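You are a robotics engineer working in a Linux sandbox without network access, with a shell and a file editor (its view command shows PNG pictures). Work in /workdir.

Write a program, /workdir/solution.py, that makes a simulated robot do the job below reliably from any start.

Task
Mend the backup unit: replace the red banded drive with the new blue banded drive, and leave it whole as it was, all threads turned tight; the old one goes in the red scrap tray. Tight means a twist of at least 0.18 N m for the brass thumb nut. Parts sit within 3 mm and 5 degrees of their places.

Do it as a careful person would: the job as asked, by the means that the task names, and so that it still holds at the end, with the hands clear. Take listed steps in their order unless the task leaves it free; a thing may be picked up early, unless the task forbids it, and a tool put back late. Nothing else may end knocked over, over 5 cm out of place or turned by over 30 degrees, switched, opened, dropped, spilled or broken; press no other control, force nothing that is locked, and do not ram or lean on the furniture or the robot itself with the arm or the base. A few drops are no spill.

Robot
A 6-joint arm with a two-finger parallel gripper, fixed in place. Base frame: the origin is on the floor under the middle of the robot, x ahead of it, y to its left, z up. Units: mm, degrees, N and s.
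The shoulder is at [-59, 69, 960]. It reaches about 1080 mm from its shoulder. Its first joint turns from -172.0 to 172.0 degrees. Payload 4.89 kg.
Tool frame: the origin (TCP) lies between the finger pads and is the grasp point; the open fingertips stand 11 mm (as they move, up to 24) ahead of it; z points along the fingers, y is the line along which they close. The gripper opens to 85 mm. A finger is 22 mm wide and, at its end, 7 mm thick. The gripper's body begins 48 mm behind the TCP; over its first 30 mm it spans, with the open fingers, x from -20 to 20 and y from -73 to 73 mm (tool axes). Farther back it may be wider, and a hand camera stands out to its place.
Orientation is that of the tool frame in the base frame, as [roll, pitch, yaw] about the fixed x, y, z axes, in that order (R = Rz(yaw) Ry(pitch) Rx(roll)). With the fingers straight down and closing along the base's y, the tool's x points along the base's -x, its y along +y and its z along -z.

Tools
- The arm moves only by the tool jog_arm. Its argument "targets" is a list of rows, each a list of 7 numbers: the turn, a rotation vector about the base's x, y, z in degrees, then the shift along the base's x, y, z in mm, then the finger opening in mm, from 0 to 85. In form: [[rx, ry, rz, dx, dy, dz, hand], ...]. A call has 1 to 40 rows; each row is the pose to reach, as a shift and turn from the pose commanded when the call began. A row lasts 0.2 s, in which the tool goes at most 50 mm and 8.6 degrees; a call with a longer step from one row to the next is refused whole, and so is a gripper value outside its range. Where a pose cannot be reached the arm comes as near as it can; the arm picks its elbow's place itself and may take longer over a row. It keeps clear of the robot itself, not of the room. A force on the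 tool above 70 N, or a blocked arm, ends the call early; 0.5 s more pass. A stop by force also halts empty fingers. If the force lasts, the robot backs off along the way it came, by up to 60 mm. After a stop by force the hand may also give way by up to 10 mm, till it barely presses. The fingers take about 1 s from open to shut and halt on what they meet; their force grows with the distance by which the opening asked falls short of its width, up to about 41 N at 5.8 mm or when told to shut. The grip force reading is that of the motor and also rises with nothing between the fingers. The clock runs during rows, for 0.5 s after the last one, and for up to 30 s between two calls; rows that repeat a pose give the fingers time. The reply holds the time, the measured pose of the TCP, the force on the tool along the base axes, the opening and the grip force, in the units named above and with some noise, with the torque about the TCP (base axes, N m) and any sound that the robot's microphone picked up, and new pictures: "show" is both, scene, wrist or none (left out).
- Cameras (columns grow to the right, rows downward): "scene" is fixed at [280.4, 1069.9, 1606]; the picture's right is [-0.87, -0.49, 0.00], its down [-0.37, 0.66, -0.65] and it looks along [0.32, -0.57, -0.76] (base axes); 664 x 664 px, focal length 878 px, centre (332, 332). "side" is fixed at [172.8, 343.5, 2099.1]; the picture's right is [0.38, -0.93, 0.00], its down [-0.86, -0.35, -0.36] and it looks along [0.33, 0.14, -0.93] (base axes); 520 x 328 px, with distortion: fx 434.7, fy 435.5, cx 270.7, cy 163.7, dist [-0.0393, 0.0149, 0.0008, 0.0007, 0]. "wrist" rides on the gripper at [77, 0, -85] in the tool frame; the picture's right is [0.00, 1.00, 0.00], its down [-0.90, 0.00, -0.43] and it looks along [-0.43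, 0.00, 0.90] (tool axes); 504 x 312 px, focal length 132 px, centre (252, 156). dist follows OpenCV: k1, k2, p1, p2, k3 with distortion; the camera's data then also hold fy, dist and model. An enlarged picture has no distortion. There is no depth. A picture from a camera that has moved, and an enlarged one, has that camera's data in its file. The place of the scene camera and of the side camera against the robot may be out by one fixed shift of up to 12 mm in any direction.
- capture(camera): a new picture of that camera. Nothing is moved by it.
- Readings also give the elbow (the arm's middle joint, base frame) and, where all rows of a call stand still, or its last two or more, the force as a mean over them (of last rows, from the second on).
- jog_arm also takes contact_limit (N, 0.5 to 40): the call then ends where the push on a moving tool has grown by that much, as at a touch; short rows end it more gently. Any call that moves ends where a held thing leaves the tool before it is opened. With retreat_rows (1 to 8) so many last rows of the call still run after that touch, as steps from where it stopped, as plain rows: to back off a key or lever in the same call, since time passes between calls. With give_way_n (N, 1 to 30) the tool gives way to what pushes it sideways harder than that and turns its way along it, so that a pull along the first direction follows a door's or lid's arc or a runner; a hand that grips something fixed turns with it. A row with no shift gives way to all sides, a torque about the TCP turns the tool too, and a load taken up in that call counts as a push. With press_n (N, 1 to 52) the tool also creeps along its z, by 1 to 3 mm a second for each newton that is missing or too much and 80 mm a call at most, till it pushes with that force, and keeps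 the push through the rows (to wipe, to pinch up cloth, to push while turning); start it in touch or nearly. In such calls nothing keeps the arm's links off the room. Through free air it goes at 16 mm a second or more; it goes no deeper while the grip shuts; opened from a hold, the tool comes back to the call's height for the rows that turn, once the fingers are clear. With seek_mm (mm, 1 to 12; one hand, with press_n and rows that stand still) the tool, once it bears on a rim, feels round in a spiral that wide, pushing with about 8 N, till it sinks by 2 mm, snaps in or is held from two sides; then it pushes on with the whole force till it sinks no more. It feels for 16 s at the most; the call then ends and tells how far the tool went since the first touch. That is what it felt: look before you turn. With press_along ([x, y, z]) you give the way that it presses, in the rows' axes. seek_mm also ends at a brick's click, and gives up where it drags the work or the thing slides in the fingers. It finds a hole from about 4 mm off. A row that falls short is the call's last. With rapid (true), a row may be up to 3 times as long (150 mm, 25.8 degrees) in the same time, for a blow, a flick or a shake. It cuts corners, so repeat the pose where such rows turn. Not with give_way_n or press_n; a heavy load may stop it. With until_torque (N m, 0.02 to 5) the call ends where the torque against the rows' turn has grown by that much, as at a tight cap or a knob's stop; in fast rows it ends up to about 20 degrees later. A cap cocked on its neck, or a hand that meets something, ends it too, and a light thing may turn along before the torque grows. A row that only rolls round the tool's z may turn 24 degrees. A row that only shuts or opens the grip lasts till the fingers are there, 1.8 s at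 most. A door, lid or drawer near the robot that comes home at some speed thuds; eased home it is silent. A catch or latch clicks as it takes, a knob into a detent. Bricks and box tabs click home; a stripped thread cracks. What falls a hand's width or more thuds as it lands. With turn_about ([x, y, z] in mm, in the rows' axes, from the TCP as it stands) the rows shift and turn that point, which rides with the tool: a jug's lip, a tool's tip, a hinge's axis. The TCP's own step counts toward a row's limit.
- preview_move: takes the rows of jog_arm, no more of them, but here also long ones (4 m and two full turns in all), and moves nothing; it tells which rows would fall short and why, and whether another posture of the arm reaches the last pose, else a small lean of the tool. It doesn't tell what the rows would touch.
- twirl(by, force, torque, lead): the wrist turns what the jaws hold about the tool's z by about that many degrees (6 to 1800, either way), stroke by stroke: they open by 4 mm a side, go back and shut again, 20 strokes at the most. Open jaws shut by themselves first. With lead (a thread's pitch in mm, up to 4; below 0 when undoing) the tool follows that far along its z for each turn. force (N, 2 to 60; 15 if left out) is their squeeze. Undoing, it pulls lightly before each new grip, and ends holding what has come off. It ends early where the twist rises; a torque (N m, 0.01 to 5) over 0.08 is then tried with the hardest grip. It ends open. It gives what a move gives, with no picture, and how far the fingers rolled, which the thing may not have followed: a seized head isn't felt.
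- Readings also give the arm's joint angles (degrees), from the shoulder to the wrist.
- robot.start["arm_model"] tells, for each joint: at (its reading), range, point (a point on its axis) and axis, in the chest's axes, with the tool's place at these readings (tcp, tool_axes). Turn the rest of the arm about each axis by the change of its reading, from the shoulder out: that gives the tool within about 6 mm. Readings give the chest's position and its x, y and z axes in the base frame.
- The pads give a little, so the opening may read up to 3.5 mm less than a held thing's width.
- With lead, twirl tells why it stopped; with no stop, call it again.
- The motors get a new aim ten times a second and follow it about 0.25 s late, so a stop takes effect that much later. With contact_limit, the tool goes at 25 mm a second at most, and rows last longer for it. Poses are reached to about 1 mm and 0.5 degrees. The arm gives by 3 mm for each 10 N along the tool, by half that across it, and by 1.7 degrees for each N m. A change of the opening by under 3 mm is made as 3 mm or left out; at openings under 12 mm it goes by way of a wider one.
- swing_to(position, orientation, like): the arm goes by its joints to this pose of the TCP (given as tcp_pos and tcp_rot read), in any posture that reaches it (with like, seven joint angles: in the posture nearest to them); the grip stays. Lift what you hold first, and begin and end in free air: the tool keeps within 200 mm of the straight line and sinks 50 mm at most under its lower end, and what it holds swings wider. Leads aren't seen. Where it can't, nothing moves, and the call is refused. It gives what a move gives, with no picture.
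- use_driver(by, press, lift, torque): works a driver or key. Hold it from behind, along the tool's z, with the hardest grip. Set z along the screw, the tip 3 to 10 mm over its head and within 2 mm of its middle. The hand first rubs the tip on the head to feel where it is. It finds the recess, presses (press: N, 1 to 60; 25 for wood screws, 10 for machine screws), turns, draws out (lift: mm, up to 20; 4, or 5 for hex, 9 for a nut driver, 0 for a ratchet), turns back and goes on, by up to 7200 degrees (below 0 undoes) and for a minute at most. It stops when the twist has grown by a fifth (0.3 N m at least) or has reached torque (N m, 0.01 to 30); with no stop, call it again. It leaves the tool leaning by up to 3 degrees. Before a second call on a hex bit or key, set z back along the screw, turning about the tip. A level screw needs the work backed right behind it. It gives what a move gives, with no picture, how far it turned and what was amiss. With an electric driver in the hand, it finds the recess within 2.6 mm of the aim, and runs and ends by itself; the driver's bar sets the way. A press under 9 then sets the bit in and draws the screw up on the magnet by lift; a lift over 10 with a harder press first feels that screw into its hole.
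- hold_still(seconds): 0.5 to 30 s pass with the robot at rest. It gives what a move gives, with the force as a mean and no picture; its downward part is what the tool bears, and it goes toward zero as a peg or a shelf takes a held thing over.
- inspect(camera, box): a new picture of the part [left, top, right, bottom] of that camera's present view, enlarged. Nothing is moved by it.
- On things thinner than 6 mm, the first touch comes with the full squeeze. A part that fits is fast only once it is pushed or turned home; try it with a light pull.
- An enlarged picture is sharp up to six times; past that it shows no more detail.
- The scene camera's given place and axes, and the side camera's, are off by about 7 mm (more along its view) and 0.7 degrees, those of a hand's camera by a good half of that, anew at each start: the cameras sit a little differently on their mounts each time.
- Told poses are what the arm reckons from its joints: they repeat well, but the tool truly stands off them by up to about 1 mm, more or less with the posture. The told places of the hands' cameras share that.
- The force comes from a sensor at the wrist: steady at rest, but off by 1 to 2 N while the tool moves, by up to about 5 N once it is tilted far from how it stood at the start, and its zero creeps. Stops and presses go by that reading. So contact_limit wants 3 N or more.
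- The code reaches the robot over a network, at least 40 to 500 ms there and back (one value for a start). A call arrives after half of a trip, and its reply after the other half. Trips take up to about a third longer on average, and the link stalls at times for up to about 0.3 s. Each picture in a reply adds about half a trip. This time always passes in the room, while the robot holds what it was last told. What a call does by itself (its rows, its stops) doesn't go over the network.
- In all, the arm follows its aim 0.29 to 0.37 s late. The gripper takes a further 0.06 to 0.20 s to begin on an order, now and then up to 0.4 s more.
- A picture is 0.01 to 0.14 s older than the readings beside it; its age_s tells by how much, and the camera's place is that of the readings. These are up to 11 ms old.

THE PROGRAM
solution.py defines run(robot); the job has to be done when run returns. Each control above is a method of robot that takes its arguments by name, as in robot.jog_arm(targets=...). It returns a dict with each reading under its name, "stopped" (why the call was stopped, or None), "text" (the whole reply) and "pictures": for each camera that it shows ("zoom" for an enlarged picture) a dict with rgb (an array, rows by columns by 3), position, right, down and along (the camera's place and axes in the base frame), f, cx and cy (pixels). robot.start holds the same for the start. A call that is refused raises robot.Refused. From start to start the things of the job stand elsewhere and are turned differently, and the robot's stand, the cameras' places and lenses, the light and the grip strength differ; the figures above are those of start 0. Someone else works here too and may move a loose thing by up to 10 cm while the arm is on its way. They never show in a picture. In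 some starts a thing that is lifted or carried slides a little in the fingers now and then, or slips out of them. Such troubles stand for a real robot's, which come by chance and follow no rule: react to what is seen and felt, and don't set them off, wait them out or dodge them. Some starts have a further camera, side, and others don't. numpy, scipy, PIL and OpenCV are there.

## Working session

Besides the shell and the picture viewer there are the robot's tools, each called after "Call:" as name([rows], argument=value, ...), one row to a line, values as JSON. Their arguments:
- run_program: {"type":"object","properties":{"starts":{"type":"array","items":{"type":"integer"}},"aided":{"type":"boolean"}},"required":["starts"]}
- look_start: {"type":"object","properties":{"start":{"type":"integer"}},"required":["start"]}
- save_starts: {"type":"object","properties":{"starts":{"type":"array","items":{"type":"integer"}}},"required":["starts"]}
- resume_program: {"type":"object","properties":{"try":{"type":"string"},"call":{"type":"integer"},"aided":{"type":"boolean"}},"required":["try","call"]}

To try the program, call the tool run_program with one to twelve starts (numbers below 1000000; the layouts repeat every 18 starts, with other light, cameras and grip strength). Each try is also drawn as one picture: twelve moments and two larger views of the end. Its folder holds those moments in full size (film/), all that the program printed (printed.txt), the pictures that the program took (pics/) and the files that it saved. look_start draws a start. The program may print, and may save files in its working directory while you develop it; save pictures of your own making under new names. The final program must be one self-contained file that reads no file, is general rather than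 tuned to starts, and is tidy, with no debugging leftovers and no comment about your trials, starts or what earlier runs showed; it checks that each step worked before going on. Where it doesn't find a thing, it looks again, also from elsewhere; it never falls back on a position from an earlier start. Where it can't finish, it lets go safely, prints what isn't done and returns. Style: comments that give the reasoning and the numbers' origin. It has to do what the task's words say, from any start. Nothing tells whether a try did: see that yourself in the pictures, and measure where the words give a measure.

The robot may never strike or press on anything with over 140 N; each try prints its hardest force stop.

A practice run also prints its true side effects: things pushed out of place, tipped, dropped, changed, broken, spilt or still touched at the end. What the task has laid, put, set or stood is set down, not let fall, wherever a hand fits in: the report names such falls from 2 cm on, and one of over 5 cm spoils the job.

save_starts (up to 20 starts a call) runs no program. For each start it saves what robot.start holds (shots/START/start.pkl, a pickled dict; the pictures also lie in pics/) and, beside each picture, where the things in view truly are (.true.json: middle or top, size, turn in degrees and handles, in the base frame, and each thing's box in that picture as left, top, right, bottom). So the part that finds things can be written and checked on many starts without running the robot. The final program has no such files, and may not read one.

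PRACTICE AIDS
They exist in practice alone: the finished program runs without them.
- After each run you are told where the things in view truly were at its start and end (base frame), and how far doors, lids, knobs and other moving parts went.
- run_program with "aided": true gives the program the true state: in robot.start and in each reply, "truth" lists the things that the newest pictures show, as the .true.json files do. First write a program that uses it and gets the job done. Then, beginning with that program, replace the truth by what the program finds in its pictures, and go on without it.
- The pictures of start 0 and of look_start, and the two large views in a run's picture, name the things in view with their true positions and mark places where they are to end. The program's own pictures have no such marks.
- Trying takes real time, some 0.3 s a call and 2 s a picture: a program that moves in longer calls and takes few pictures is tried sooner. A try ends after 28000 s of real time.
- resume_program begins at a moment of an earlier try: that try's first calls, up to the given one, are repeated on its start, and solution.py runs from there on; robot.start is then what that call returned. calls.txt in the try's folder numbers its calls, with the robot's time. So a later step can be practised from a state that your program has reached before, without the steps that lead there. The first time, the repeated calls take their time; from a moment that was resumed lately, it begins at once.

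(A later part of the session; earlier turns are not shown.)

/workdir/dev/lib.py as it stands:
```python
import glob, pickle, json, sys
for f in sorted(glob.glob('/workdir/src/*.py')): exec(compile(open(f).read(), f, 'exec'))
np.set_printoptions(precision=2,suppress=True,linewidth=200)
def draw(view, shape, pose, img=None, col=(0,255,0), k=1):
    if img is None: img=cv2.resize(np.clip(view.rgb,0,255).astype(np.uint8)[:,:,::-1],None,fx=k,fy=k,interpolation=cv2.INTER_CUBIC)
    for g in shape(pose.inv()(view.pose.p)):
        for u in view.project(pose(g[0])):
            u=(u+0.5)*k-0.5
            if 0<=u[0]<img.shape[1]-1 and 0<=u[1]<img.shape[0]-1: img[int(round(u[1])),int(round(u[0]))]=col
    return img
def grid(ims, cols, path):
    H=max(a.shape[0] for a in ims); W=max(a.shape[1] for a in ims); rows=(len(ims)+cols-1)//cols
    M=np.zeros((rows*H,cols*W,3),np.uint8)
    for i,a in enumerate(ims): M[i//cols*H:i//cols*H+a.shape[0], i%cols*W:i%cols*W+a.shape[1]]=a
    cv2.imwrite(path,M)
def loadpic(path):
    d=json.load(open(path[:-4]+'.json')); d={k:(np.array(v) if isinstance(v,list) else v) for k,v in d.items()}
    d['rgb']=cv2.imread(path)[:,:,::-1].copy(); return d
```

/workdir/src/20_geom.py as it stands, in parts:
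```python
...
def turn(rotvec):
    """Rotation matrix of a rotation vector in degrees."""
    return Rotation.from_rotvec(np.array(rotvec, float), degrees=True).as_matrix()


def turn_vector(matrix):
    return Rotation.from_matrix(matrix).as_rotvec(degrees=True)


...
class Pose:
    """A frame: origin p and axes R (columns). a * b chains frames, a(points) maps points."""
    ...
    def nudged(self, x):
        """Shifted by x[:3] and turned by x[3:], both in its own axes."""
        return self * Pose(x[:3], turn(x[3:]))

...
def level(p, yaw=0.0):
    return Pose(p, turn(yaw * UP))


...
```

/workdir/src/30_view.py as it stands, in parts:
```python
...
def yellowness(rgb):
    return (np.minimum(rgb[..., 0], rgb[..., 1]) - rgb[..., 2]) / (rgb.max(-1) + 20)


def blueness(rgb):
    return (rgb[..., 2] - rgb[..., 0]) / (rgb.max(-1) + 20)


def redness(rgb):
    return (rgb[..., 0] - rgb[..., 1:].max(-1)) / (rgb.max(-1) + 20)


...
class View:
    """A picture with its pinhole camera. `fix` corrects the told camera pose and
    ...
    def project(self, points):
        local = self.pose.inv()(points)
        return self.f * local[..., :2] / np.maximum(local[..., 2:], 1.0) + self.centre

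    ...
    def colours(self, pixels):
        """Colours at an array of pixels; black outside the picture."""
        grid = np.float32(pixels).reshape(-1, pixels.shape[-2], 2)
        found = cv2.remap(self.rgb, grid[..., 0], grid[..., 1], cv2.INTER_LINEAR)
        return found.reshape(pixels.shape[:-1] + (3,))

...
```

View /workdir/dev/a.png

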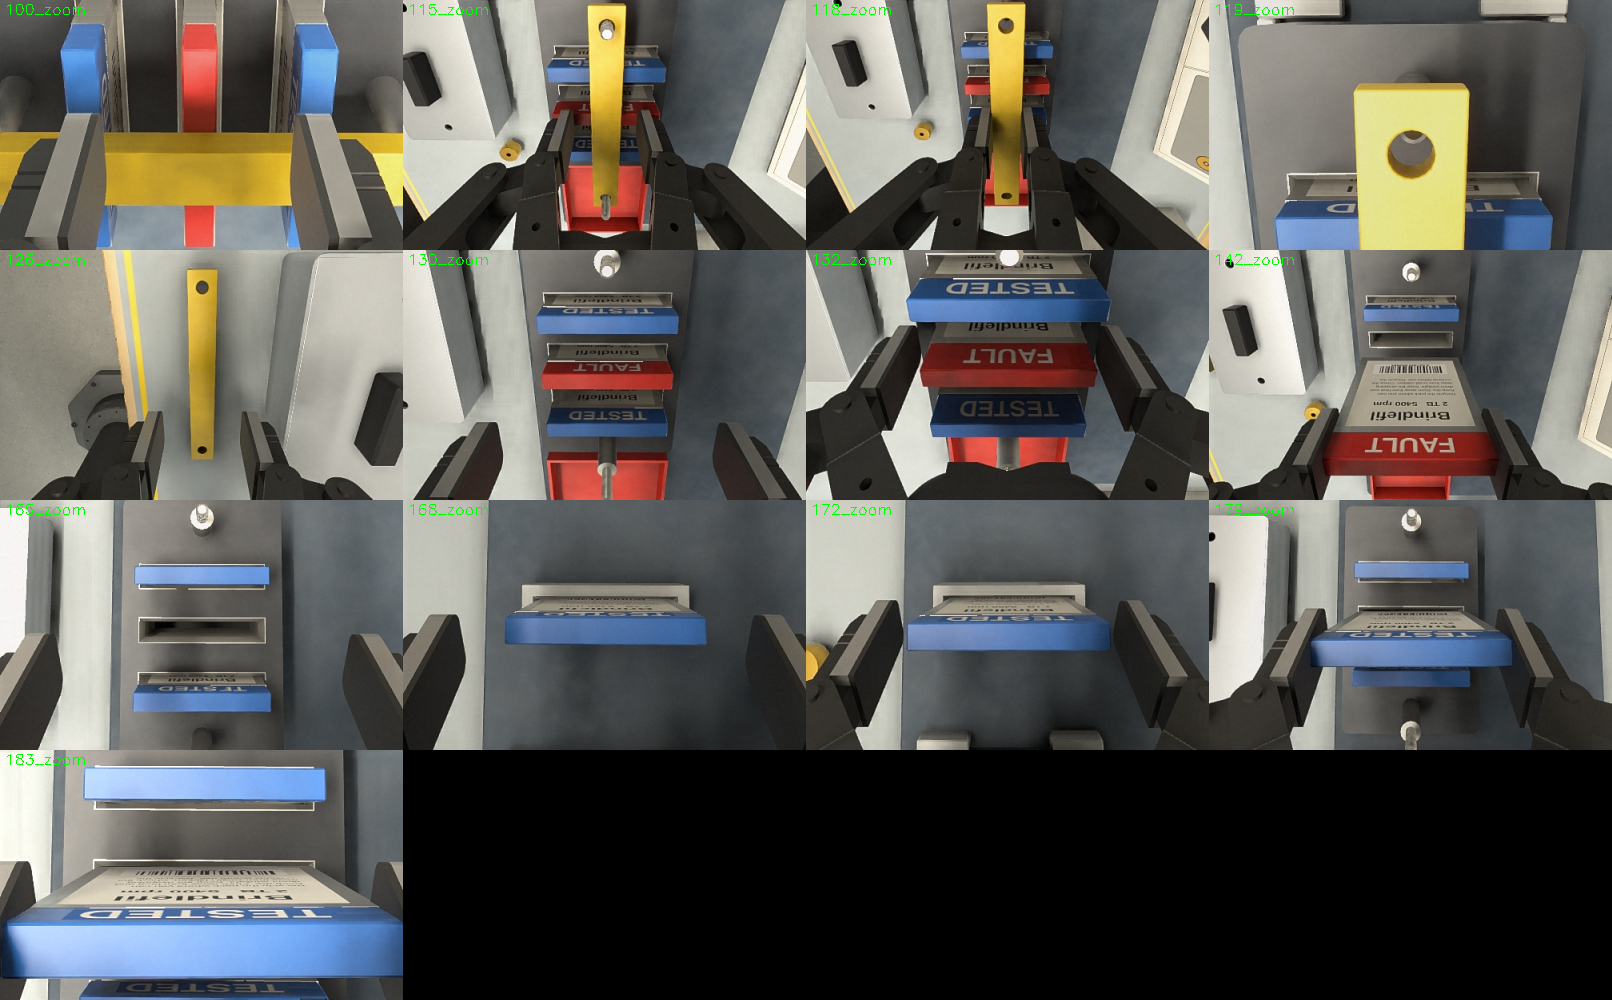

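View /workdir/dev/b.png

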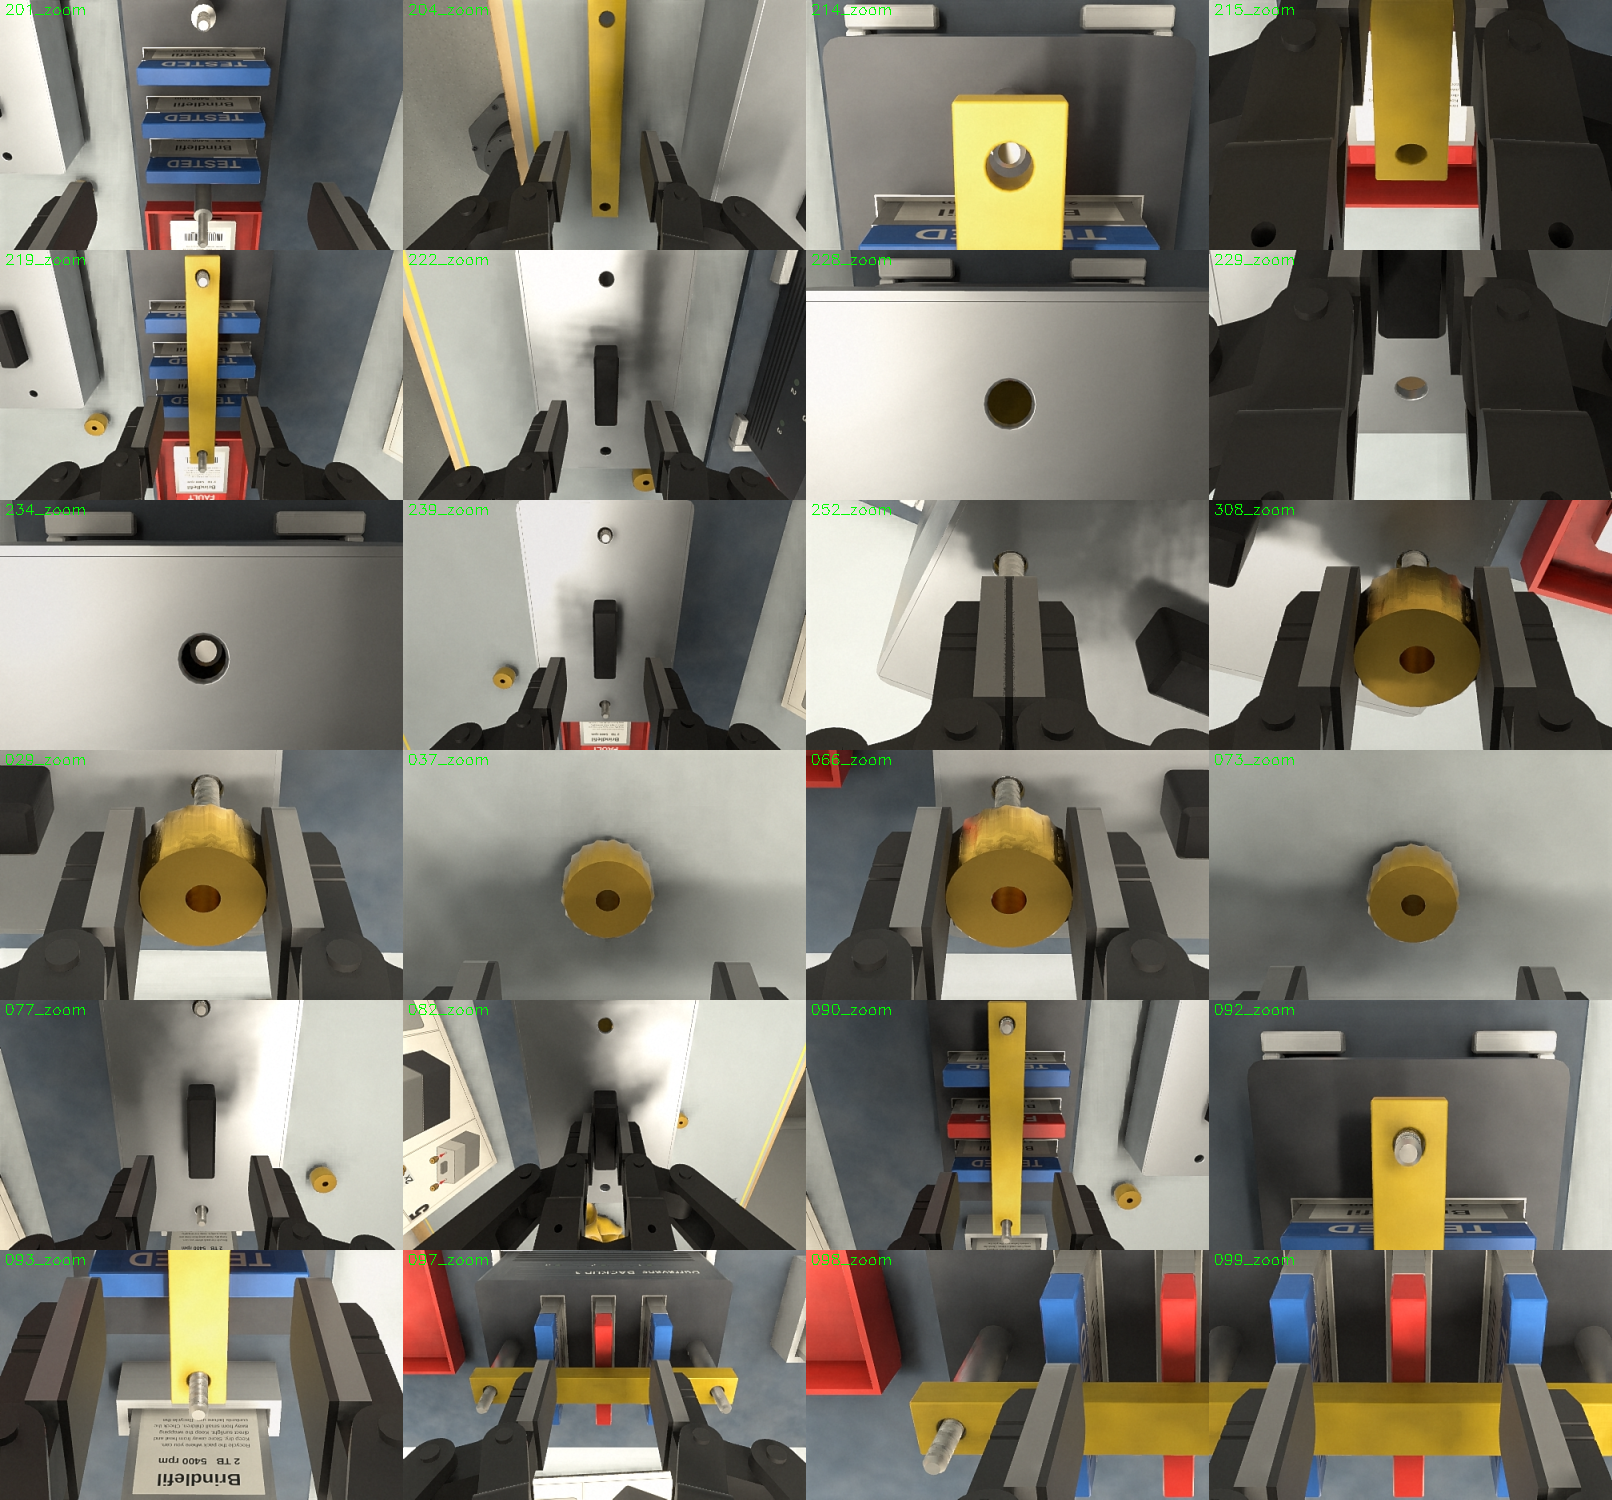

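```bash
cd /workdir; cut -c1-190 runs/007_start11/log.txt | head -70; echo; cut -c1-200 runs/008_start11/log.txt | head -75
```

```text
 t 188.4 p [564.6, 554.4, 920.1] r [179.8, -0.1, 90.1] F [-0.7, 0.4, 0.1] M [-0.07, -0.11, 0.01] w 40.5 gf 0.0 el 70.4 j6 127.3  
small 0.3 t 189.4 p [564.6, 554.3, 920.2] r [179.8, -0.1, 90.1] F [-0.8, 0.4, 0.1] M [-0.08, -0.11, 0.01] w 40.5 gf 0.0 el 70.4 j6 127.3  
small 0.3 t 190.3 p [565.9, 553.9, 919.9] r [179.8, -0.1, 90.1] F [-0.1, -0.1, 0.5] M [-0.02, -0.02, 0.01] w 40.5 gf 0.0 el 70.3 j6 127.3  
small 0.3 t 191.3 p [565.8, 554.0, 920.1] r [179.8, -0.1, 90.1] F [0.2, -0.1, 0.8] M [-0.02, 0.01, 0.01] w 40.5 gf 0.1 el 70.3 j6 127.3  
small -0.3 t 192.2 p [565.8, 554.0, 920.1] r [179.8, -0.1, 90.1] F [-0.2, -0.1, 0.8] M [-0.01, -0.03, 0.0] w 40.5 gf 0.1 el 70.3 j6 127.3  
small -0.3 t 193.2 p [565.8, 554.0, 920.0] r [179.8, -0.1, 90.1] F [-0.1, -0.2, 0.8] M [0.01, -0.02, 0.0] w 40.5 gf 0.1 el 70.3 j6 127.3  
small -0.3 t 194.2 p [565.1, 553.5, 920.1] r [179.8, -0.1, 90.1] F [0.3, -0.3, 0.9] M [0.02, 0.02, -0.02] w 40.5 gf 0.0 el 70.5 j6 127.3  
still t 195.7 p [565.1, 553.5, 920.1] r [179.8, -0.1, 90.1] F [0.08, -0.31, 0.59] M [0.02, -0.01, -0.01] w 40.5 gf 0.0 el 70.5 j6 127.3  
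fine 2 t 199.2 p [564.7, 554.0, 885.1] r [179.8, -0.1, 90.1] F [-0.8, -0.2, 0.3] M [0.04, -0.12, -0.01] w 40.5 gf 0.1 el 72.8 j6 127.3  
bar t 200.9 p [564.5, 554.3, 885.2] r [179.8, -0.1, 89.6] F [-0.62, -0.21, 0.54] M [0.03, -0.13, 0.01] w 18.0 gf 41.8 el 72.8 j6 127.9  
bar up t 203.1 p [564.3, 554.4, 924.7] r [179.8, -0.1, 89.6] F [0.0, -0.2, -0.45] M [-0.01, -0.02, -0.01] w 18.0 gf 42.2 el 70.1 j6 127.9  
    yellow clamp bar [564.0, 554.0, 905.0] [144.0, 18.0, 10.0] -90.0 0 [900.0, 910.0]
bar down t 209.6 p [299.9, 554.3, 764.4] r [179.8, -0.1, 89.6] F [-0.5, -0.4, 1.6] M [0.05, -0.09, 0.0] w 18.0 gf 42.3 el 106.4 j6 144.2 stopped in row 7: the force on the tool changed by as
    yellow clamp bar [300.0, 554.0, 745.0] [144.0, 18.0, 10.0] -90.0 0 [740.0, 750.0]
fine 0 t 218.3 p [565.0, 554.2, 848.2] r [179.9, -0.1, 90.0] F [-0.4, -0.6, 1.1] M [0.07, -0.07, 0.0] w 84.7 gf 0.1 el 74.6 j6 127.4  
red t 220.4 p [565.1, 554.1, 848.6] r [179.8, -0.1, 90.0] F [1.31, 0.82, 1.7] M [0.02, 0.0, 0.0] w 70.0 gf 41.0 el 74.7 j6 127.4  
pull t 221.8 p [565.1, 554.2, 848.6] r [179.8, -0.1, 90.0] F [0.36, 0.04, -1.24] M [0.04, -0.05, 0.01] w 70.0 gf 41.0 el 74.6 j6 127.4  
pull t 223.2 p [565.1, 554.2, 848.6] r [179.9, -0.1, 90.0] F [0.05, -0.25, -7.03] M [0.06, -0.07, 0.01] w 70.0 gf 41.0 el 74.7 j6 127.4  
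pull t 224.5 p [564.6, 553.8, 853.4] r [179.8, -0.1, 90.0] F [0.05, -0.07, -0.98] M [-0.01, 0.04, -0.02] w 70.0 gf 41.4 el 74.5 j6 127.4  {'heard': 'pop'}
pull t 225.9 p [564.9, 553.7, 855.8] r [179.8, -0.1, 90.0] F [-0.4, -0.44, -0.83] M [0.01, -0.1, -0.02] w 70.0 gf 40.7 el 74.4 j6 127.4  
pull t 227.2 p [564.8, 553.6, 857.9] r [179.8, -0.1, 90.0] F [-0.22, -0.4, -1.04] M [0.05, -0.02, -0.01] w 70.0 gf 41.0 el 74.3 j6 127.4  
pull t 228.6 p [564.7, 554.0, 859.5] r [179.8, -0.1, 90.0] F [0.37, -0.11, -0.75] M [0.01, 0.05, 0.0] w 70.0 gf 40.9 el 74.2 j6 127.4  
out t 231.8 p [564.4, 553.6, 960.2] r [179.8, -0.1, 90.0] F [0.03, -0.62, -0.48] M [0.07, -0.04, -0.01] w 70.0 gf 40.7 el 67.3 j6 127.4  
    red banded drive [564.0, 554.0, 922.0] [10.0, 70.0, 100.0] -90.0 0 [871.0, 972.0]
over tray t 236.6 p [564.8, 339.5, 899.7] r [179.5, -45.0, 90.3] F [-0.2, -2.4, 0.2] M [0.08, -0.02, 0.03] w 70.0 gf 41.3 el 117.1 j6 95.4  
    red banded drive [565.0, 367.0, 872.0] [10.0, 70.0, 100.0] -90.0 45 [833.0, 911.0]
touch t 240.0 p [565.1, 337.2, 819.3] r [179.8, -45.3, 90.2] F [-0.1, -0.8, 1.1] M [0.05, -0.06, 0.04] w 70.0 gf 41.2 el 119.1 j6 94.8 stopped in row 7: the force on the tool changed by as m
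ease t 241.0 p [565.1, 337.1, 819.3] r [179.8, -45.3, 90.2] F [-0.01, -0.75, 1.51] M [0.01, -0.06, 0.02] w 70.0 gf 41.4 el 119.1 j6 94.8  
pivot 55 t 243.3 p [565.2, 326.6, 809.0] r [-180.0, -45.9, 90.1] F [0.07, -2.12, 6.06] M [0.36, 0.02, 0.03] w 70.0 gf 41.6 el 119.7 j6 93.0  
    red banded drive [565.0, 357.0, 786.0] [10.0, 70.0, 100.0] -90.0 55 [753.0, 818.0]
    red scrap tray [565.0, 349.0, 763.0] [144.0, 116.0, 26.0] -90.0 0 [750.0, 776.0]
pivot 65 t 245.8 p [565.0, 318.7, 795.6] r [-180.0, -45.9, 90.0] F [0.64, -1.09, 5.33] M [0.45, 0.08, 0.11] w 70.0 gf 41.0 el 120.2 j6 91.7  
    red banded drive [565.0, 352.0, 777.0] [10.0, 70.0, 100.0] -90.0 67 [753.0, 801.0]
    red scrap tray [565.0, 349.0, 763.0] [144.0, 116.0, 26.0] -90.0 0 [750.0, 776.0]
pivot 72 t 248.0 p [565.1, 314.6, 786.0] r [179.9, -45.9, 90.1] F [-0.55, -1.14, 5.55] M [0.4, 0.01, 0.05] w 70.0 gf 41.1 el 120.4 j6 91.0  
    red banded drive [565.0, 349.0, 771.0] [10.0, 70.0, 100.0] -90.0 75 [753.0, 789.0]
    red scrap tray [565.0, 349.0, 763.0] [144.0, 116.0, 26.0] -90.0 0 [750.0, 776.0]
pivot 78 t 250.1 p [565.1, 312.6, 776.7] r [-180.0, -45.9, 90.1] F [0.07, -2.22, 6.22] M [0.35, -0.01, 0.02] w 70.0 gf 40.8 el 120.4 j6 90.7  
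    red banded drive [565.0, 347.0, 766.0] [10.0, 70.0, 100.0] -90.0 82 [754.0, 778.0]
    red scrap tray [565.0, 349.0, 763.0] [144.0, 116.0, 26.0] -90.0 0 [750.0, 776.0]
    red banded drive [565.0, 346.0, 759.0] [10.0, 70.0, 100.0] -61.0 90 [754.0, 763.0]
    red scrap tray [565.0, 349.0, 763.0] [144.0, 116.0, 26.0] -90.0 0 [750.0, 776.0]
fine 2 t 263.3 p [565.2, 721.4, 842.9] r [-179.7, -29.9, 89.4] F [-0.4, -1.4, 1.5] M [0.05, -0.04, -0.01] w 85.1 gf 0.0 el 66.7 j6 134.7  
blue t 265.5 p [565.3, 721.3, 843.3] r [-179.7, -29.9, 89.5] F [-0.38, -1.48, 1.2] M [0.13, -0.09, -0.04] w 70.0 gf 40.9 el 66.8 j6 134.6  
blue up t 267.6 p [565.1, 721.8, 883.2] r [-179.7, -29.9, 89.5] F [0.29, -0.86, -0.58] M [0.08, 0.01, 0.02] w 70.0 gf 41.0 el 65.6 j6 134.6  
    blue banded drive [565.0, 586.0, 810.0] [10.0, 70.0, 100.0] -90.0 0 [760.0, 860.0]
    blue banded drive [565.0, 555.0, 891.0] [10.0, 70.0, 100.0] -90.0 1 [841.0, 942.0]
    blue banded drive [565.0, 522.0, 810.0] [10.0, 70.0, 100.0] -90.0 0 [760.0, 860.0]
fine 2 t 275.0 p [564.8, 552.0, 924.3] r [179.9, -30.4, 90.2] F [0.2, -1.2, -0.4] M [0.08, 0.03, 0.04] w 70.0 gf 40.6 el 91.2 j6 122.2  
in t 279.7 p [565.1, 551.5, 854.5] r [179.9, -30.5, 90.2] F [-0.5, 0.2, 2.1] M [-0.04, -0.1, -0.03] w 70.0 gf 41.8 el 93.9 j6 122.2 stopped in row 20: the force on the tool changed by as muc
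push t 281.1 p [565.1, 551.5, 854.5] r [179.9, -30.5, 90.2] F [-0.7, -0.31, 3.84] M [0.0, -0.08, -0.02] w 70.0 gf 40.9 el 94.0 j6 122.2  
push t 282.4 p [564.9, 551.7, 854.4] r [179.8, -30.4, 90.2] F [-0.35, -2.03, 7.67] M [-0.07, -0.05, -0.04] w 70.0 gf 41.6 el 94.0 j6 122.3  
push t 283.8 p [565.0, 551.4, 854.3] r [179.9, -30.6, 90.2] F [-1.31, -0.99, 9.84] M [-0.06, 0.0, -0.02] w 70.0 gf 40.7 el 94.0 j6 122.2  
push t 285.1 p [564.9, 551.6, 854.3] r [179.8, -30.5, 90.2] F [-1.28, -2.17, 13.59] M [-0.11, 0.02, -0.05] w 70.0 gf 41.1 el 94.0 j6 122.3  
push t 286.5 p [565.1, 551.3, 854.2] r [179.9, -30.7, 90.2] F [-2.34, -1.48, 15.73] M [-0.07, 0.11, -0.02] w 70.0 gf 41.0 el 94.0 j6 122.2  
push t 287.8 p [565.2, 551.3, 853.3] r [-179.8, -30.6, 90.0] F [-2.46, -0.49, 17.53] M [-0.22, 0.19, -0.09] w 70.0 gf 40.9 el 93.9 j6 122.2  {'heard': 'snap'}
push t 289.2 p [565.2, 551.3, 853.3] r [-179.8, -30.6, 90.0] F [-3.25, -0.21, 20.0] M [-0.19, 0.24, -0.1] w 70.0 gf 42.0 el 93.9 j6 122.2  
    blue banded drive [565.0, 586.0, 810.0] [10.0, 70.0, 100.0] -90.0 0 [760.0, 860.0]
    blue banded drive [565.0, 554.0, 810.0] [10.0, 70.0, 100.0] -89.0 0 [760.0, 860.0]
    blue banded drive [565.0, 522.0, 810.0] [10.0, 70.0, 100.0] -90.0 0 [760.0, 860.0]

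fine 1 t 301.6 p [299.9, 553.9, 765.2] r [179.8, -0.1, 90.0] F [-0.3, 0.0, 0.9] M [-0.02, -0.05, 0.0] w 36.3 gf 0.1 el 106.4 j6 143.8  
bar t 303.1 p [300.1, 553.7, 764.4] r [-179.8, 0.2, 90.0] F [-0.27, -0.16, 1.41] M [0.05, -0.04, -0.01] w 18.0 gf 42.0 el 106.1 j6 143.8  
fine 2 t 311.3 p [565.2, 553.8, 912.0] r [-180.0, 0.0, 90.0] F [-0.4, -0.6, 0.7] M [0.06, -0.07, -0.01] w 18.0 gf 41.9 el 70.8 j6 127.3  
    yellow clamp bar [565.0, 554.0, 892.0] [144.0, 18.0, 10.0] -90.0 0 [887.0, 898.0]
bar on t 315.6 p [565.1, 554.6, 884.7] r [180.0, 0.2, 90.0] F [-0.2, -0.4, 0.5] M [0.07, -0.04, 0.0] w 18.0 gf 41.9 el 72.3 j6 127.5 stopped in row 16: the force on the tool changed by as much as was 
    yellow clamp bar [565.0, 554.0, 865.0] [144.0, 18.0, 10.0] -90.0 0 [860.0, 870.0]
fine 0 t 322.5 p [396.1, 553.9, 812.7] r [179.7, 0.1, 89.9] F [-0.2, -0.4, 0.1] M [0.02, -0.03, -0.01] w 39.6 gf 0.1 el 97.0 j6 137.0  
lid t 324.3 p [395.9, 554.0, 813.4] r [179.7, 0.0, 90.0] F [-0.25, -0.36, 2.38] M [0.24, 0.07, 0.07] w 14.1 gf 42.2 el 97.0 j6 137.0  
    silver unit lid [565.0, 554.0, 928.0] [160.0, 96.0, 68.0] -90.0 1 [894.0, 963.0]
 t 332.1 p [565.4, 554.2, 922.8] r [-179.7, 0.0, 90.0] F [0.2, -0.4, -0.6] M [0.03, 0.02, 0.0] w 14.1 gf 41.7 el 69.7 j6 127.3  
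fine 2 t 335.0 p [564.6, 553.9, 918.8] r [180.0, -0.2, 89.9] F [-0.4, -0.5, -1.6] M [0.05, -0.06, 0.0] w 14.1 gf 42.0 el 70.5 j6 127.4  
    silver unit lid [564.0, 554.0, 879.0] [160.0, 96.0, 68.0] -90.0 0 [845.0, 914.0]
lid on t 338.5 p [564.8, 553.8, 898.0] r [-180.0, 0.0, 89.9] F [0.0, 0.0, 0.7] M [-0.09, -0.02, 0.0] w 14.1 gf 41.8 el 71.8 j6 127.5 stopped in row 13: the force on the tool changed by as much as was 
    silver unit lid [565.0, 554.0, 859.0] [160.0, 96.0, 68.0] -90.0 0 [825.0, 893.0]
fine 2 t 349.3 p [433.7, 684.9, 766.5] r [-179.9, 0.6, 179.9] F [0.0, 0.0, 0.8] M [-0.01, 0.01, 0.0] w 40.5 gf 0.0 el 70.0 j6 51.7  
nut t 350.9 p [433.8, 684.9, 766.5] r [-179.8, 0.6, 179.9] F [0.2, -0.14, 0.85] M [-0.03, 0.04, 0.0] w 0.0 gf 31.3 el 70.0 j6 51.7  
fine 0 t 359.3 p [564.8, 615.9, 915.4] r [-179.8, 0.0, 25.7] F [0.2, 0.1, 1.7] M [-0.03, 0.02, 0.0] w 0.0 gf 31.1 el 58.6 j6 -164.8  
    brass thumb nut [463.0, 745.0, 750.0] [26.0, 26.0, 20.0] -146.0 0 [740.0, 760.0]
    brass thumb nut [435.0, 424.0, 750.0] [26.0, 26.0, 20.0] -137.0 0 [740.0, 760.0]
on stud t 361.5 p [565.1, 616.2, 908.9] r [-179.8, 0.0, 25.7] F [-0.2, -0.7, 1.1] M [0.1, -0.06, 0.0] w 0.0 gf 31.5 el 59.0 j6 -164.8 stopped in row 7: the force on the tool changed by as much as was 
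press t 362.8 p [565.1, 616.2, 908.9] r [-179.8, 0.0, 25.7] F [-0.74, -0.84, 4.49] M [0.01, -0.04, 0.0] w 0.0 gf 32.4 el 59.1 j6 -164.8  
    brass thumb nut [463.0, 745.0, 750.0] [26.0, 26.0, 20.0] -146.0 0 [740.0, 760.0]
    brass thumb nut [435.0, 424.0, 750.0] [26.0, 26.0, 20.0] -137.0 0 [740.0, 760.0]
run down t 366.8 p [565.6, 615.8, 908.9] r [-179.8, -0.5, 55.5] F [2.2, 1.8, 8.3] M [0.07, 0.0, 0.0] w 0.0 gf 31.5 el 59.5 j6 165.3  
    brass thumb nut [463.0, 745.0, 750.0] [26.0, 26.0, 20.0] -146.0 0 [740.0, 760.0]
    brass thumb nut [435.0, 424.0, 750.0] [26.0, 26.0, 20.0] -137.0 0 [740.0, 760.0]
run down t 376.8 p [564.8, 615.7, 905.7] r [-179.7, 0.0, 55.7] F [0.1, -0.5, 0.4] M [0.05, 0.02, 0.0] w 20.0 gf 0.1 el 59.3 j6 165.1  
    brass thumb nut [463.0, 745.0, 750.0] [26.0, 26.0, 20.0] -146.0 0 [740.0, 760.0]
    brass thumb nut [435.0, 424.0, 750.0] [26.0, 26.0, 20.0] -137.0 0 [740.0, 760.0]
run down t 385.3 p [564.9, 615.8, 905.2] r [-179.7, -0.2, 55.7] F [0.3, -0.8, 0.2] M [0.1, 0.03, 0.0] w 20.0 gf 0.1 el 59.5 j6 165.1  
run down t 394.1 p [564.8, 615.7, 903.6] r [-179.7, -0.2, 55.6] F [0.0, -0.1, 0.9] M [-0.01, 0.0, 0.0] w 20.0 gf 0.1 el 59.7 j6 165.3  
run down t 402.6 p [564.9, 615.6, 903.6] r [-179.9, -0.3, 55.6] F [0.0, -1.4, 2.0] M [0.16, 0.01, 0.0] w 20.0 gf 0.0 el 59.8 j6 165.3  
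run down t 411.1 p [564.8, 615.5, 901.9] r [-179.6, -0.2, 55.7] F [0.4, -1.1, 0.5] M [0.14, 0.04, 0.0] w 20.0 gf 0.1 el 59.8 j6 165.1  
run down t 419.8 p [565.0, 615.5, 901.5] r [-179.7, 0.0, 55.7] F [0.4, -0.5, 0.0] M [0.04, 0.06, 0.0] w 20.0 gf 0.1 el 59.7 j6 165.2  
run down t 428.7 p [565.3, 615.8, 900.2] r [-179.8, -0.3, 55.5] F [-0.2, -1.2, 0.9] M [0.13, -0.02, 0.0] w 20.0 gf 0.1 el 60.0 j6 165.3  
run down t 437.3 p [565.0, 615.5, 899.5] r [-179.7, -0.2, 55.6] F [-0.2, -0.6, 0.3] M [0.05, -0.03, -0.01] w 20.0 gf 0.0 el 59.9 j6 165.3  
run down t 445.9 p [565.2, 615.8, 898.6] r [-179.7, 0.0, 55.6] F [0.1, -0.6, 1.8] M [0.05, 0.02, -0.01] w 20.0 gf 0.0 el 59.7 j6 165.3  
regrip t 455.3 p [565.1, 615.9, 898.3] r [-179.6, -0.2, -138.7] F [0.25, -0.54, 0.62] M [0.13, 0.14, -0.02] w 5.5 gf 40.3 el 59.5 j6 -0.3  
tighten t 456.7 p [565.1, 615.9, 898.3] r [-179.7, -0.3, -141.5] F [-0.1, -0.94, 1.03] M [0.11, -0.01, 0.09] w 5.5 gf 41.1 el 59.4 j6 2.6  
tighten t 458.0 p [565.1, 615.9, 898.3] r [-179.8, -0.3, -144.7] F [0.29, -1.04, 0.31] M [0.12, 0.1, 0.08] w 5.5 gf 41.1 el 59.4 j6 5.7  
tighten t 459.4 p [565.1, 615.8, 898.3] r [-179.9, -0.3, -147.6] F [0.63, -1.03, 0.57] M [0.18, 0.11, 0.08] w 5.5 gf 40.5 el 59.4 j6 8.6  
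tighten t 460.7 p [565.1, 615.8, 898.3] r [-179.9, -0.3, -150.7] F [0.14, -0.58, 0.37] M [0.07, 0.04, 0.06] w 5.5 gf 40.5 el 59.4 j6 11.7  
tighten t 462.1 p [565.1, 615.8, 898.3] r [-179.9, -0.3, -153.5] F [0.62, -0.99, 0.53] M [0.17, 0.09, 0.02] w 5.5 gf 40.6 el 59.4 j6 14.4  
tighten t 463.4 p [565.1, 615.8, 898.3] r [-179.9, -0.3, -156.6] F [0.11, -0.99, 0.51] M [0.14, 0.08, 0.04] w 5.5 gf 41.1 el 59.4 j6 17.5  
tighten t 464.8 p [565.1, 615.9, 898.3] r [180.0, -0.3, -159.7] F [-0.15, -1.2, 1.58] M [0.14, -0.04, 0.01] w 5.5 gf 40.7 el 59.4 j6 20.6  
tighten t 466.1 p [565.1, 615.9, 898.3] r [180.0, -0.4, -162.8] F [0.15, -1.17, 0.27] M [0.15, 0.04, 0.03] w 5.3 gf 40.8 el 59.4 j6 23.7  
    brass thumb nut [463.0, 745.0, 750.0] [26.0, 26.0, 20.0] -146.0 0 [740.0, 760.0]
    brass thumb nut [435.0, 424.0, 750.0] [26.0, 26.0, 20.0] -137.0 0 [740.0, 760.0]
fine 2 t 476.6 p [435.1, 424.2, 765.7] r [-179.9, 0.1, -179.9] F [0.6, -1.3, 1.3] M [0.18, 0.09, 0.0] w 40.0 gf 0.0 el 112.8 j6 34.8  
nut t 478.2 p [435.1, 424.2, 765.8] r [-179.9, 0.1, -179.9] F [0.34, -1.38, 1.36] M [0.13, 0.03, 0.0] w 25.3 gf 41.7 el 112.8 j6 34.8  
fine 0 t 486.6 p [566.6, 491.9, 915.0] r [179.8, -0.1, 18.1] F [-0.2, -0.8, 0.6] M [0.09, -0.03, 0.0] w 25.3 gf 41.3 el 80.2 j6 -164.8  
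    brass thumb nut [463.0, 745.0, 750.0] [26.0, 26.0, 20.0] -146.0 0 [740.0, 760.0]
    brass thumb nut [567.0, 492.0, 899.0] [26.0, 26.0, 20.0] 62.0 0 [889.0, 909.0]
on stud t 488.4 p [566.7, 491.9, 910.9] r [179.8, -0.1, 18.1] F [0.8, -0.3, 1.6] M [0.03, 0.11, 0.0] w 25.3 gf 41.8 el 80.5 j6 -164.8 stopped in row 5: the force on the tool changed by as much as was 
press t 489.8 p [566.7, 491.9, 910.9] r [179.8, -0.1, 18.1] F [0.31, -0.49, 3.66] M [0.03, 0.05, 0.0] w 25.3 gf 41.7 el 80.5 j6 -164.8  
    brass thumb nut [463.0, 745.0, 750.0] [26.0, 26.0, 20.0] -146.0 0 [740.0, 760.0]
    brass thumb nut [567.0, 492.0, 895.0] [26.0, 26.0, 20.0] 62.0 0 [885.0, 905.0]
run down t 493.8 p [565.8, 491.9, 908.3] r [180.0, -0.1, 48.6] F [0.9, -1.1, 0.0] M [0.13, 0.13, 0.02] w 25.3 gf 41.5 el 80.9 j6 164.6  
    brass thumb nut [463.0, 745.0, 750.0] [26.0, 26.0, 20.0] -146.0 0 [740.0, 760.0]
    brass thumb nut [566.0, 492.0, 892.0] [26.0, 26.0, 20.0] 92.0 0 [882.0, 902.0]
run down t 503.1 p [565.6, 492.3, 907.1] r [-179.9, -0.3, 48.4] F [-1.5, 1.5, 1.1] M [0.06, -0.02, 0.04] w 25.3 gf 24.6 el 81.1 j6 164.8  
    brass thumb nut [463.0, 745.0, 750.0] [26.0, 26.0, 20.0] -146.0 0 [740.0, 760.0]
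    brass thumb nut [565.0, 492.0, 888.0] [26.0, 26.0, 20.0] 122.0 0 [878.0, 898.0]
run down t 512.1 p [565.8, 492.3, 906.2] r [-179.9, -0.2, 48.2] F [-0.7, 1.5, 0.7] M [0.1, 0.09, 0.02] w 25.3 gf 24.7 el 81.1 j6 165.0  
run down t 520.8 p [566.0, 492.6, 905.5] r [-179.9, -0.3, 48.3] F [-1.4, 0.5, 1.3] M [0.26, -0.02, 0.03] w 25.3 gf 25.1 el 81.1 j6 164.9  
run down t 529.6 p [566.1, 492.8, 904.3] r [-180.0, -0.3, 48.4] F [-1.0, 1.2, 1.0] M [0.15, 0.03, 0.01] w 25.3 gf 25.2 el 81.2 j6 164.9  
run down t 538.5 p [566.1, 492.4, 903.5] r [-179.9, -0.3, 48.2] F [-0.7, 1.1, 0.3] M [0.1, 0.04, 0.03] w 25.3 gf 24.5 el 81.3 j6 165.0  
run down t 547.4 p [566.3, 492.5, 903.5] r [-179.9, -0.2, 48.1] F [-0.7, 1.7, 3.3] M [0.04, 0.06, 0.01] w 25.3 gf 24.5 el 81.1 j6 165.1  
run down t 555.1 p [566.2, 491.6, 902.6] r [179.8, -0.2, 178.2] F [3.5, -0.9, 0.8] M [0.16, -0.01, -0.15] w 25.3 gf 25.6 el 81.2 j6 34.9 stopped in row 12: the torque grew by the amount asked; the com
regrip t 559.2 p [565.2, 491.6, 902.6] r [179.9, -0.2, -146.7] F [1.0, -2.12, 0.73] M [0.05, 0.04, -0.01] w 25.5 gf 41.4 el 81.1 j6 -0.1  
tighten t 560.5 p [565.2, 491.7, 902.6] r [179.9, -0.2, -149.6] F [0.68, -0.63, 0.09] M [0.02, -0.01, 0.11] w 25.3 gf 41.7 el 81.1 j6 2.8  
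tighten t 561.9 p [565.2, 491.7, 902.6] r [179.9, -0.2, -152.5] F [0.11, -1.31, 0.15] M [0.08, -0.08, 0.15] w 25.3 gf 42.1 el 81.2 j6 5.7  
tighten t 563.2 p [565.2, 491.8, 902.6] r [179.9, -0.2, -155.5] F [0.2, -1.15, 0.92] M [0.3, 0.08, 0.14] w 25.3 gf 42.0 el 81.1 j6 8.7  
tighten t 564.6 p [565.2, 491.8, 902.6] r [179.9, -0.2, -158.5] F [0.23, -0.44, 0.92] M [0.21, 0.1, 0.18] w 25.3 gf 41.8 el 81.1 j6 11.8  
tighten t 565.9 p [565.2, 491.8, 902.6] r [179.9, -0.2, -161.3] F [0.36, -0.56, 1.12] M [-0.14, 0.04, 0.26] w 25.3 gf 41.6 el 81.2 j6 14.5  
```

```bash
cd /workdir; cut -c1-200 runs/006_start15/log.txt | head -42; python3 -c "
import json
d=json.load(open('shots/4/pics/000_scene.true.json'))
for t in (d if isinstance(d,list) else d['things']): print(t)
" | cut -c1-260 | head -30
```

```text
{'name': 'silver unit lid', 'centre': [565.0, 704.0, 859.0], 'size': [160.0, 96.0, 68.0], 'yaw': -90.0, 'tilt': 0, 'foot_top_z': [825.0, 893.0], 'box': [222, 312, 365, 453]}
{'name': 'blue banded drive', 'centre': [565.0, 874.0, 800.0], 'size': [10.0, 70.0, 100.0], 'yaw': -90.0, 'tilt': 0, 'foot_top_z': [750.0, 850.0], 'box': [172, 454, 228, 524]}
{'name': 'brass thumb nut', 'centre': [565.0, 766.0, 883.0], 'size': [26.0, 26.0, 20.0], 'yaw': -90.0, 'tilt': 0, 'foot_top_z': [873.0, 893.0], 'box': [248, 382, 271, 406]}
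{'name': 'brass thumb nut', 'centre': [565.0, 642.0, 883.0], 'size': [26.0, 26.0, 20.0], 'yaw': -90.0, 'tilt': 0, 'foot_top_z': [873.0, 893.0], 'box': [317, 320, 338, 342]}
{'name': 'red scrap tray', 'top': [565.0, 499.0, 754.0], 'size': [132.0, 104.0], 'yaw': 90.0}cut: runs/006_start15/log.txt: No such file or directory
```

```bash
cd /workdir; cat > dev/t3.py <<'EOF'
exec(open('/workdir/dev/lib.py').read())
def col(v,P):
    u=v.project(np.array(P,float)); 
    return np.median(v.colours((u+np.mgrid[-2:3,-2:3].reshape(2,-1).T)[None])[0],0)
for s in (4,5,10,16,7,2):
    c,D=pickle.load(open(f'runs/009_start{s}/cal.pkl','rb')); P={t:p for t,p,q,R in D}
    v=View(P['z2']); b=View(P['blue'])
    r=lambda a:a/a[1]
    lid=col(v,c+[30,0,873]); mat=col(v,c+[-130,0,740]); board=col(v,c+[110,100,750]); 
    print(s,'lid',lid,r(lid),'mat',mat,r(mat),r(mat/lid),'board',r(board),'%.2f'%blueness(board),'tray %.2f'%redness(col(v,c+[0,-205,754])),'band',col(b,c+[0,170,850]),'%.2f'%blueness(col(b,c+[0,170,850])), 'nut %.2f'%yellowness(col(v,c+[7,62,893])))
ims=[]
for s in range(18):
    st=pickle.load(open(f'shots/{s}/start.pkl','rb')); v=View(st['pictures']['scene'])
    T=json.load(open(f'shots/{s}/pics/000_scene.true.json')); T=T if isinstance(T,list) else T['things']
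    c=np.array([t['centre'] for t in T if 'lid' in t['name']][0]); u=v.project(c)
    ims.append(cv2.getRectSubPix(st['pictures']['scene']['rgb'][:,:,::-1].copy(),(260,260),tuple(map(float,u))))
grid(ims,6,'dev/a.png')
EOF
python3 dev/t3.py
```

```text
4 lid [116.15 118.98 120.15] [0.98 1.   1.01] mat [201.   211.92 215.41] [0.95 1.   1.02] [0.97 1.   1.01] board [0.97 1.   1.  ] 0.03 tray 0.58 band [109.31 152.59 228.19] 0.48 nut 0.39
5 lid [111.36 110.56 107.11] [1.01 1.   0.97] mat [189.9  192.9  187.41] [0.98 1.   0.97] [0.98 1.   1.  ] board [1.02 1.   0.96] -0.05 tray 0.60 band [ 99.68 133.23 195.22] 0.44 nut 0.42
10 lid [ 99.97 107.31 111.97] [0.93 1.   1.04] mat [200.59 215.21 223.79] [0.93 1.   1.04] [1. 1. 1.] board [0.94 1.   1.04] 0.08 tray 0.58 band [158.1  166.19 173.25] 0.08 nut 0.40
16 lid [113.54 106.04  98.46] [1.07 1.   0.93] mat [211.95 202.15 190.91] [1.05 1.   0.94] [0.98 1.   1.02] board [1.09 1.   0.93] -0.12 tray 0.62 band [117.56 145.53 201.31] 0.38 nut 0.39
7 lid [ 99.44 101.65 105.26] [0.98 1.   1.04] mat [190.72 199.83 210.37] [0.95 1.   1.05] [0.98 1.   1.02] board [0.99 1.   1.03] 0.04 tray 0.57 band [113.84 157.81 242.73] 0.49 nut 0.40
2 lid [124.92 129.62 132.93] [0.96 1.   1.03] mat [221.1  234.38 244.81] [0.94 1.   1.04] [0.98 1.   1.02] board [0.96 1.   1.03] 0.05 tray 0.59 band [134.73 136.44 135.77] 0.01 nut 0.01
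```

View /workdir/dev/a.png

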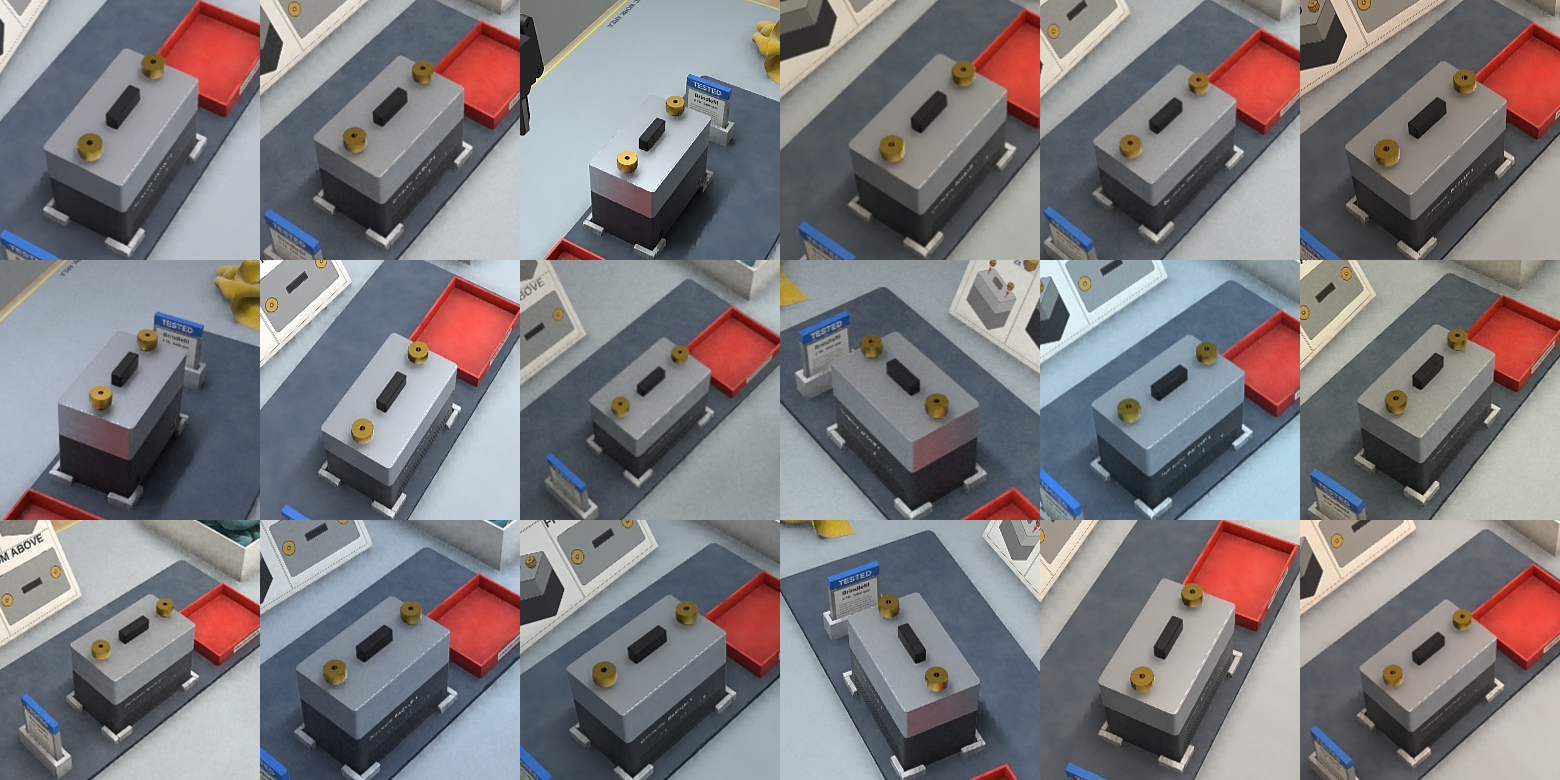

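```bash
cd /workdir; cat > dev/t2.py <<'EOF'
exec(open('/workdir/dev/lib.py').read())
OBS=pickle.load(open('dev/obs.pkl','rb')); tab={}
for s in (4,5,10,16,7,2):
    c,D=pickle.load(open(f'runs/009_start{s}/cal.pkl','rb')); obs=[]
    for t,p,q,R in D:
        if not t.startswith('nut'): continue
        sg=int(t.split()[-1]); v=View(p)
        obs.append((sg,v,(OBS[s,t]-v.centre)/v.f,q,R,t))
    Rm=Rotation.from_matrix([R.T@v.told.R for _,v,_,q,R,_ in obs]).mean().as_matrix()
    print(s,'rot diff',[turn_vector(v.told.R@(R@Rm).T).round(2).tolist() for _,v,_,q,R,_ in obs[::2]])
    mount=np.array([77,0,-83.5])
    for al in (0,0.5,1):
      for be in (0,0.5,1):
        poses=[Pose((1-al)*(q+R@mount)+al*v.told.p, turn(be*turn_vector(v.told.R@(R@Rm).T))@R@Rm) for sg,v,u,q,R,t in obs]
        def res(x):
            fix=Pose().nudged(x[:6]); out=[]
            for (sg,v,u,q,R,t),po in zip(obs,poses):
                l=(po*fix).inv()(level(x[6:9],x[9])([0,62*sg,0])); out+=list((l[:2]/l[2]-u)*l[2])
            return np.array(out+list(0.15*x[:3]/4)+list(0.15*x[3:6]/0.4))
        r=least_squares(res,np.r_[np.zeros(6),c+[0,0,893],0])
        tab.setdefault((al,be),[]).append((np.sqrt(np.mean(r.fun[:-6]**2)),r.x[8]-893,r.x[9]))
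for k,v in tab.items(): v=np.array(v); print(k,v[:,0],v[:,0].mean().round(3),'z',v[:,1],'yaw',v[:,2])
print(D[3][1]['position'],D[3][1]['right'],D[3][1]['along'])
EOF
python3 dev/t2.py
```

```text
4 rot diff [[-0.06, -0.01, 0.01], [-0.07, -0.0, -0.0], [0.02, 0.02, -0.01], [-0.14, -0.12, -0.05], [-0.05, 0.09, 0.06], [-0.14, 0.07, -0.03], [-0.07, 0.01, 0.01]]
5 rot diff [[-0.09, 0.08, -0.02], [-0.11, 0.02, 0.01], [-0.05, 0.16, 0.0], [-0.09, 0.05, 0.03], [-0.09, 0.12, 0.02], [-0.08, 0.03, -0.03], [-0.17, 0.11, 0.06]]
10 rot diff [[0.07, 0.08, 0.08], [-0.02, 0.08, 0.04], [0.04, 0.1, -0.04], [-0.04, 0.01, -0.04], [0.03, 0.07, -0.02], [-0.03, 0.06, -0.01], [0.01, 0.08, 0.05]]
16 rot diff [[0.06, 0.15, 0.03], [0.12, 0.09, -0.03], [0.14, 0.13, 0.06], [0.07, -0.02, -0.02], [0.16, 0.1, 0.04], [0.06, 0.09, 0.04], [0.07, 0.14, 0.0]]
7 rot diff [[0.03, 0.0, 0.03], [-0.03, 0.09, 0.03], [0.04, 0.05, 0.01], [0.01, 0.06, -0.05], [0.01, 0.06, -0.01], [0.02, 0.01, 0.05], [-0.01, 0.01, 0.01]]
2 rot diff [[0.1, -0.03, 0.04], [0.07, 0.01, 0.03], [0.16, 0.05, 0.01], [0.06, -0.1, 0.03], [0.14, 0.0, -0.0], [-0.0, -0.08, -0.02], [0.02, -0.07, -0.02]]
(0, 0) [0.24 0.11 0.16 0.08 0.13 0.11] 0.136 z [ 0.16 -0.07  0.13  0.2   0.81 -0.5 ] yaw [-0.59 -0.22 -0.37 -0.04  0.21 -0.05]
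(0, 0.5) [0.24 0.08 0.14 0.09 0.13 0.1 ] 0.13 z [ 0.47  0.1   0.3   0.62  0.9  -0.13] yaw [-0.6  -0.05 -0.41 -0.06  0.23  0.1 ]
(0, 1) [0.25 0.11 0.14 0.14 0.14 0.13] 0.15 z [0.77 0.27 0.47 1.04 0.99 0.23] yaw [-0.61  0.13 -0.45 -0.08  0.25  0.24]
(0.5, 0) [0.14 0.1  0.12 0.09 0.12 0.09] 0.111 z [-0.75 -0.48 -0.37 -0.6   0.26 -0.86] yaw [-0.42 -0.2  -0.2   0.09  0.15 -0.25]
(0.5, 0.5) [0.12 0.09 0.1  0.09 0.12 0.07] 0.099 z [-0.45 -0.31 -0.2  -0.17  0.35 -0.49] yaw [-0.43 -0.02 -0.24  0.07  0.17 -0.1 ]
(0.5, 1) [0.13 0.13 0.1  0.13 0.13 0.09] 0.116 z [-0.14 -0.13 -0.03  0.25  0.44 -0.13] yaw [-0.44  0.15 -0.28  0.05  0.18  0.04]
(1, 0) [0.15 0.15 0.13 0.15 0.14 0.11] 0.14 z [-1.66 -0.88 -0.87 -1.39 -0.29 -1.22] yaw [-0.25 -0.18 -0.03  0.22  0.08 -0.45]
(1, 0.5) [0.13 0.16 0.1  0.14 0.13 0.08] 0.123 z [-1.36 -0.71 -0.7  -0.96 -0.2  -0.85] yaw [-0.26  0.   -0.07  0.2   0.1  -0.31]
(1, 1) [0.12 0.19 0.1  0.16 0.14 0.07] 0.131 z [-1.05 -0.54 -0.53 -0.54 -0.11 -0.49] yaw [-0.27  0.18 -0.11  0.17  0.12 -0.16]
[ 436.1  653.9 1027.9] [-0.  1. -0.] [ 0.43 -0.   -0.9 ]
```

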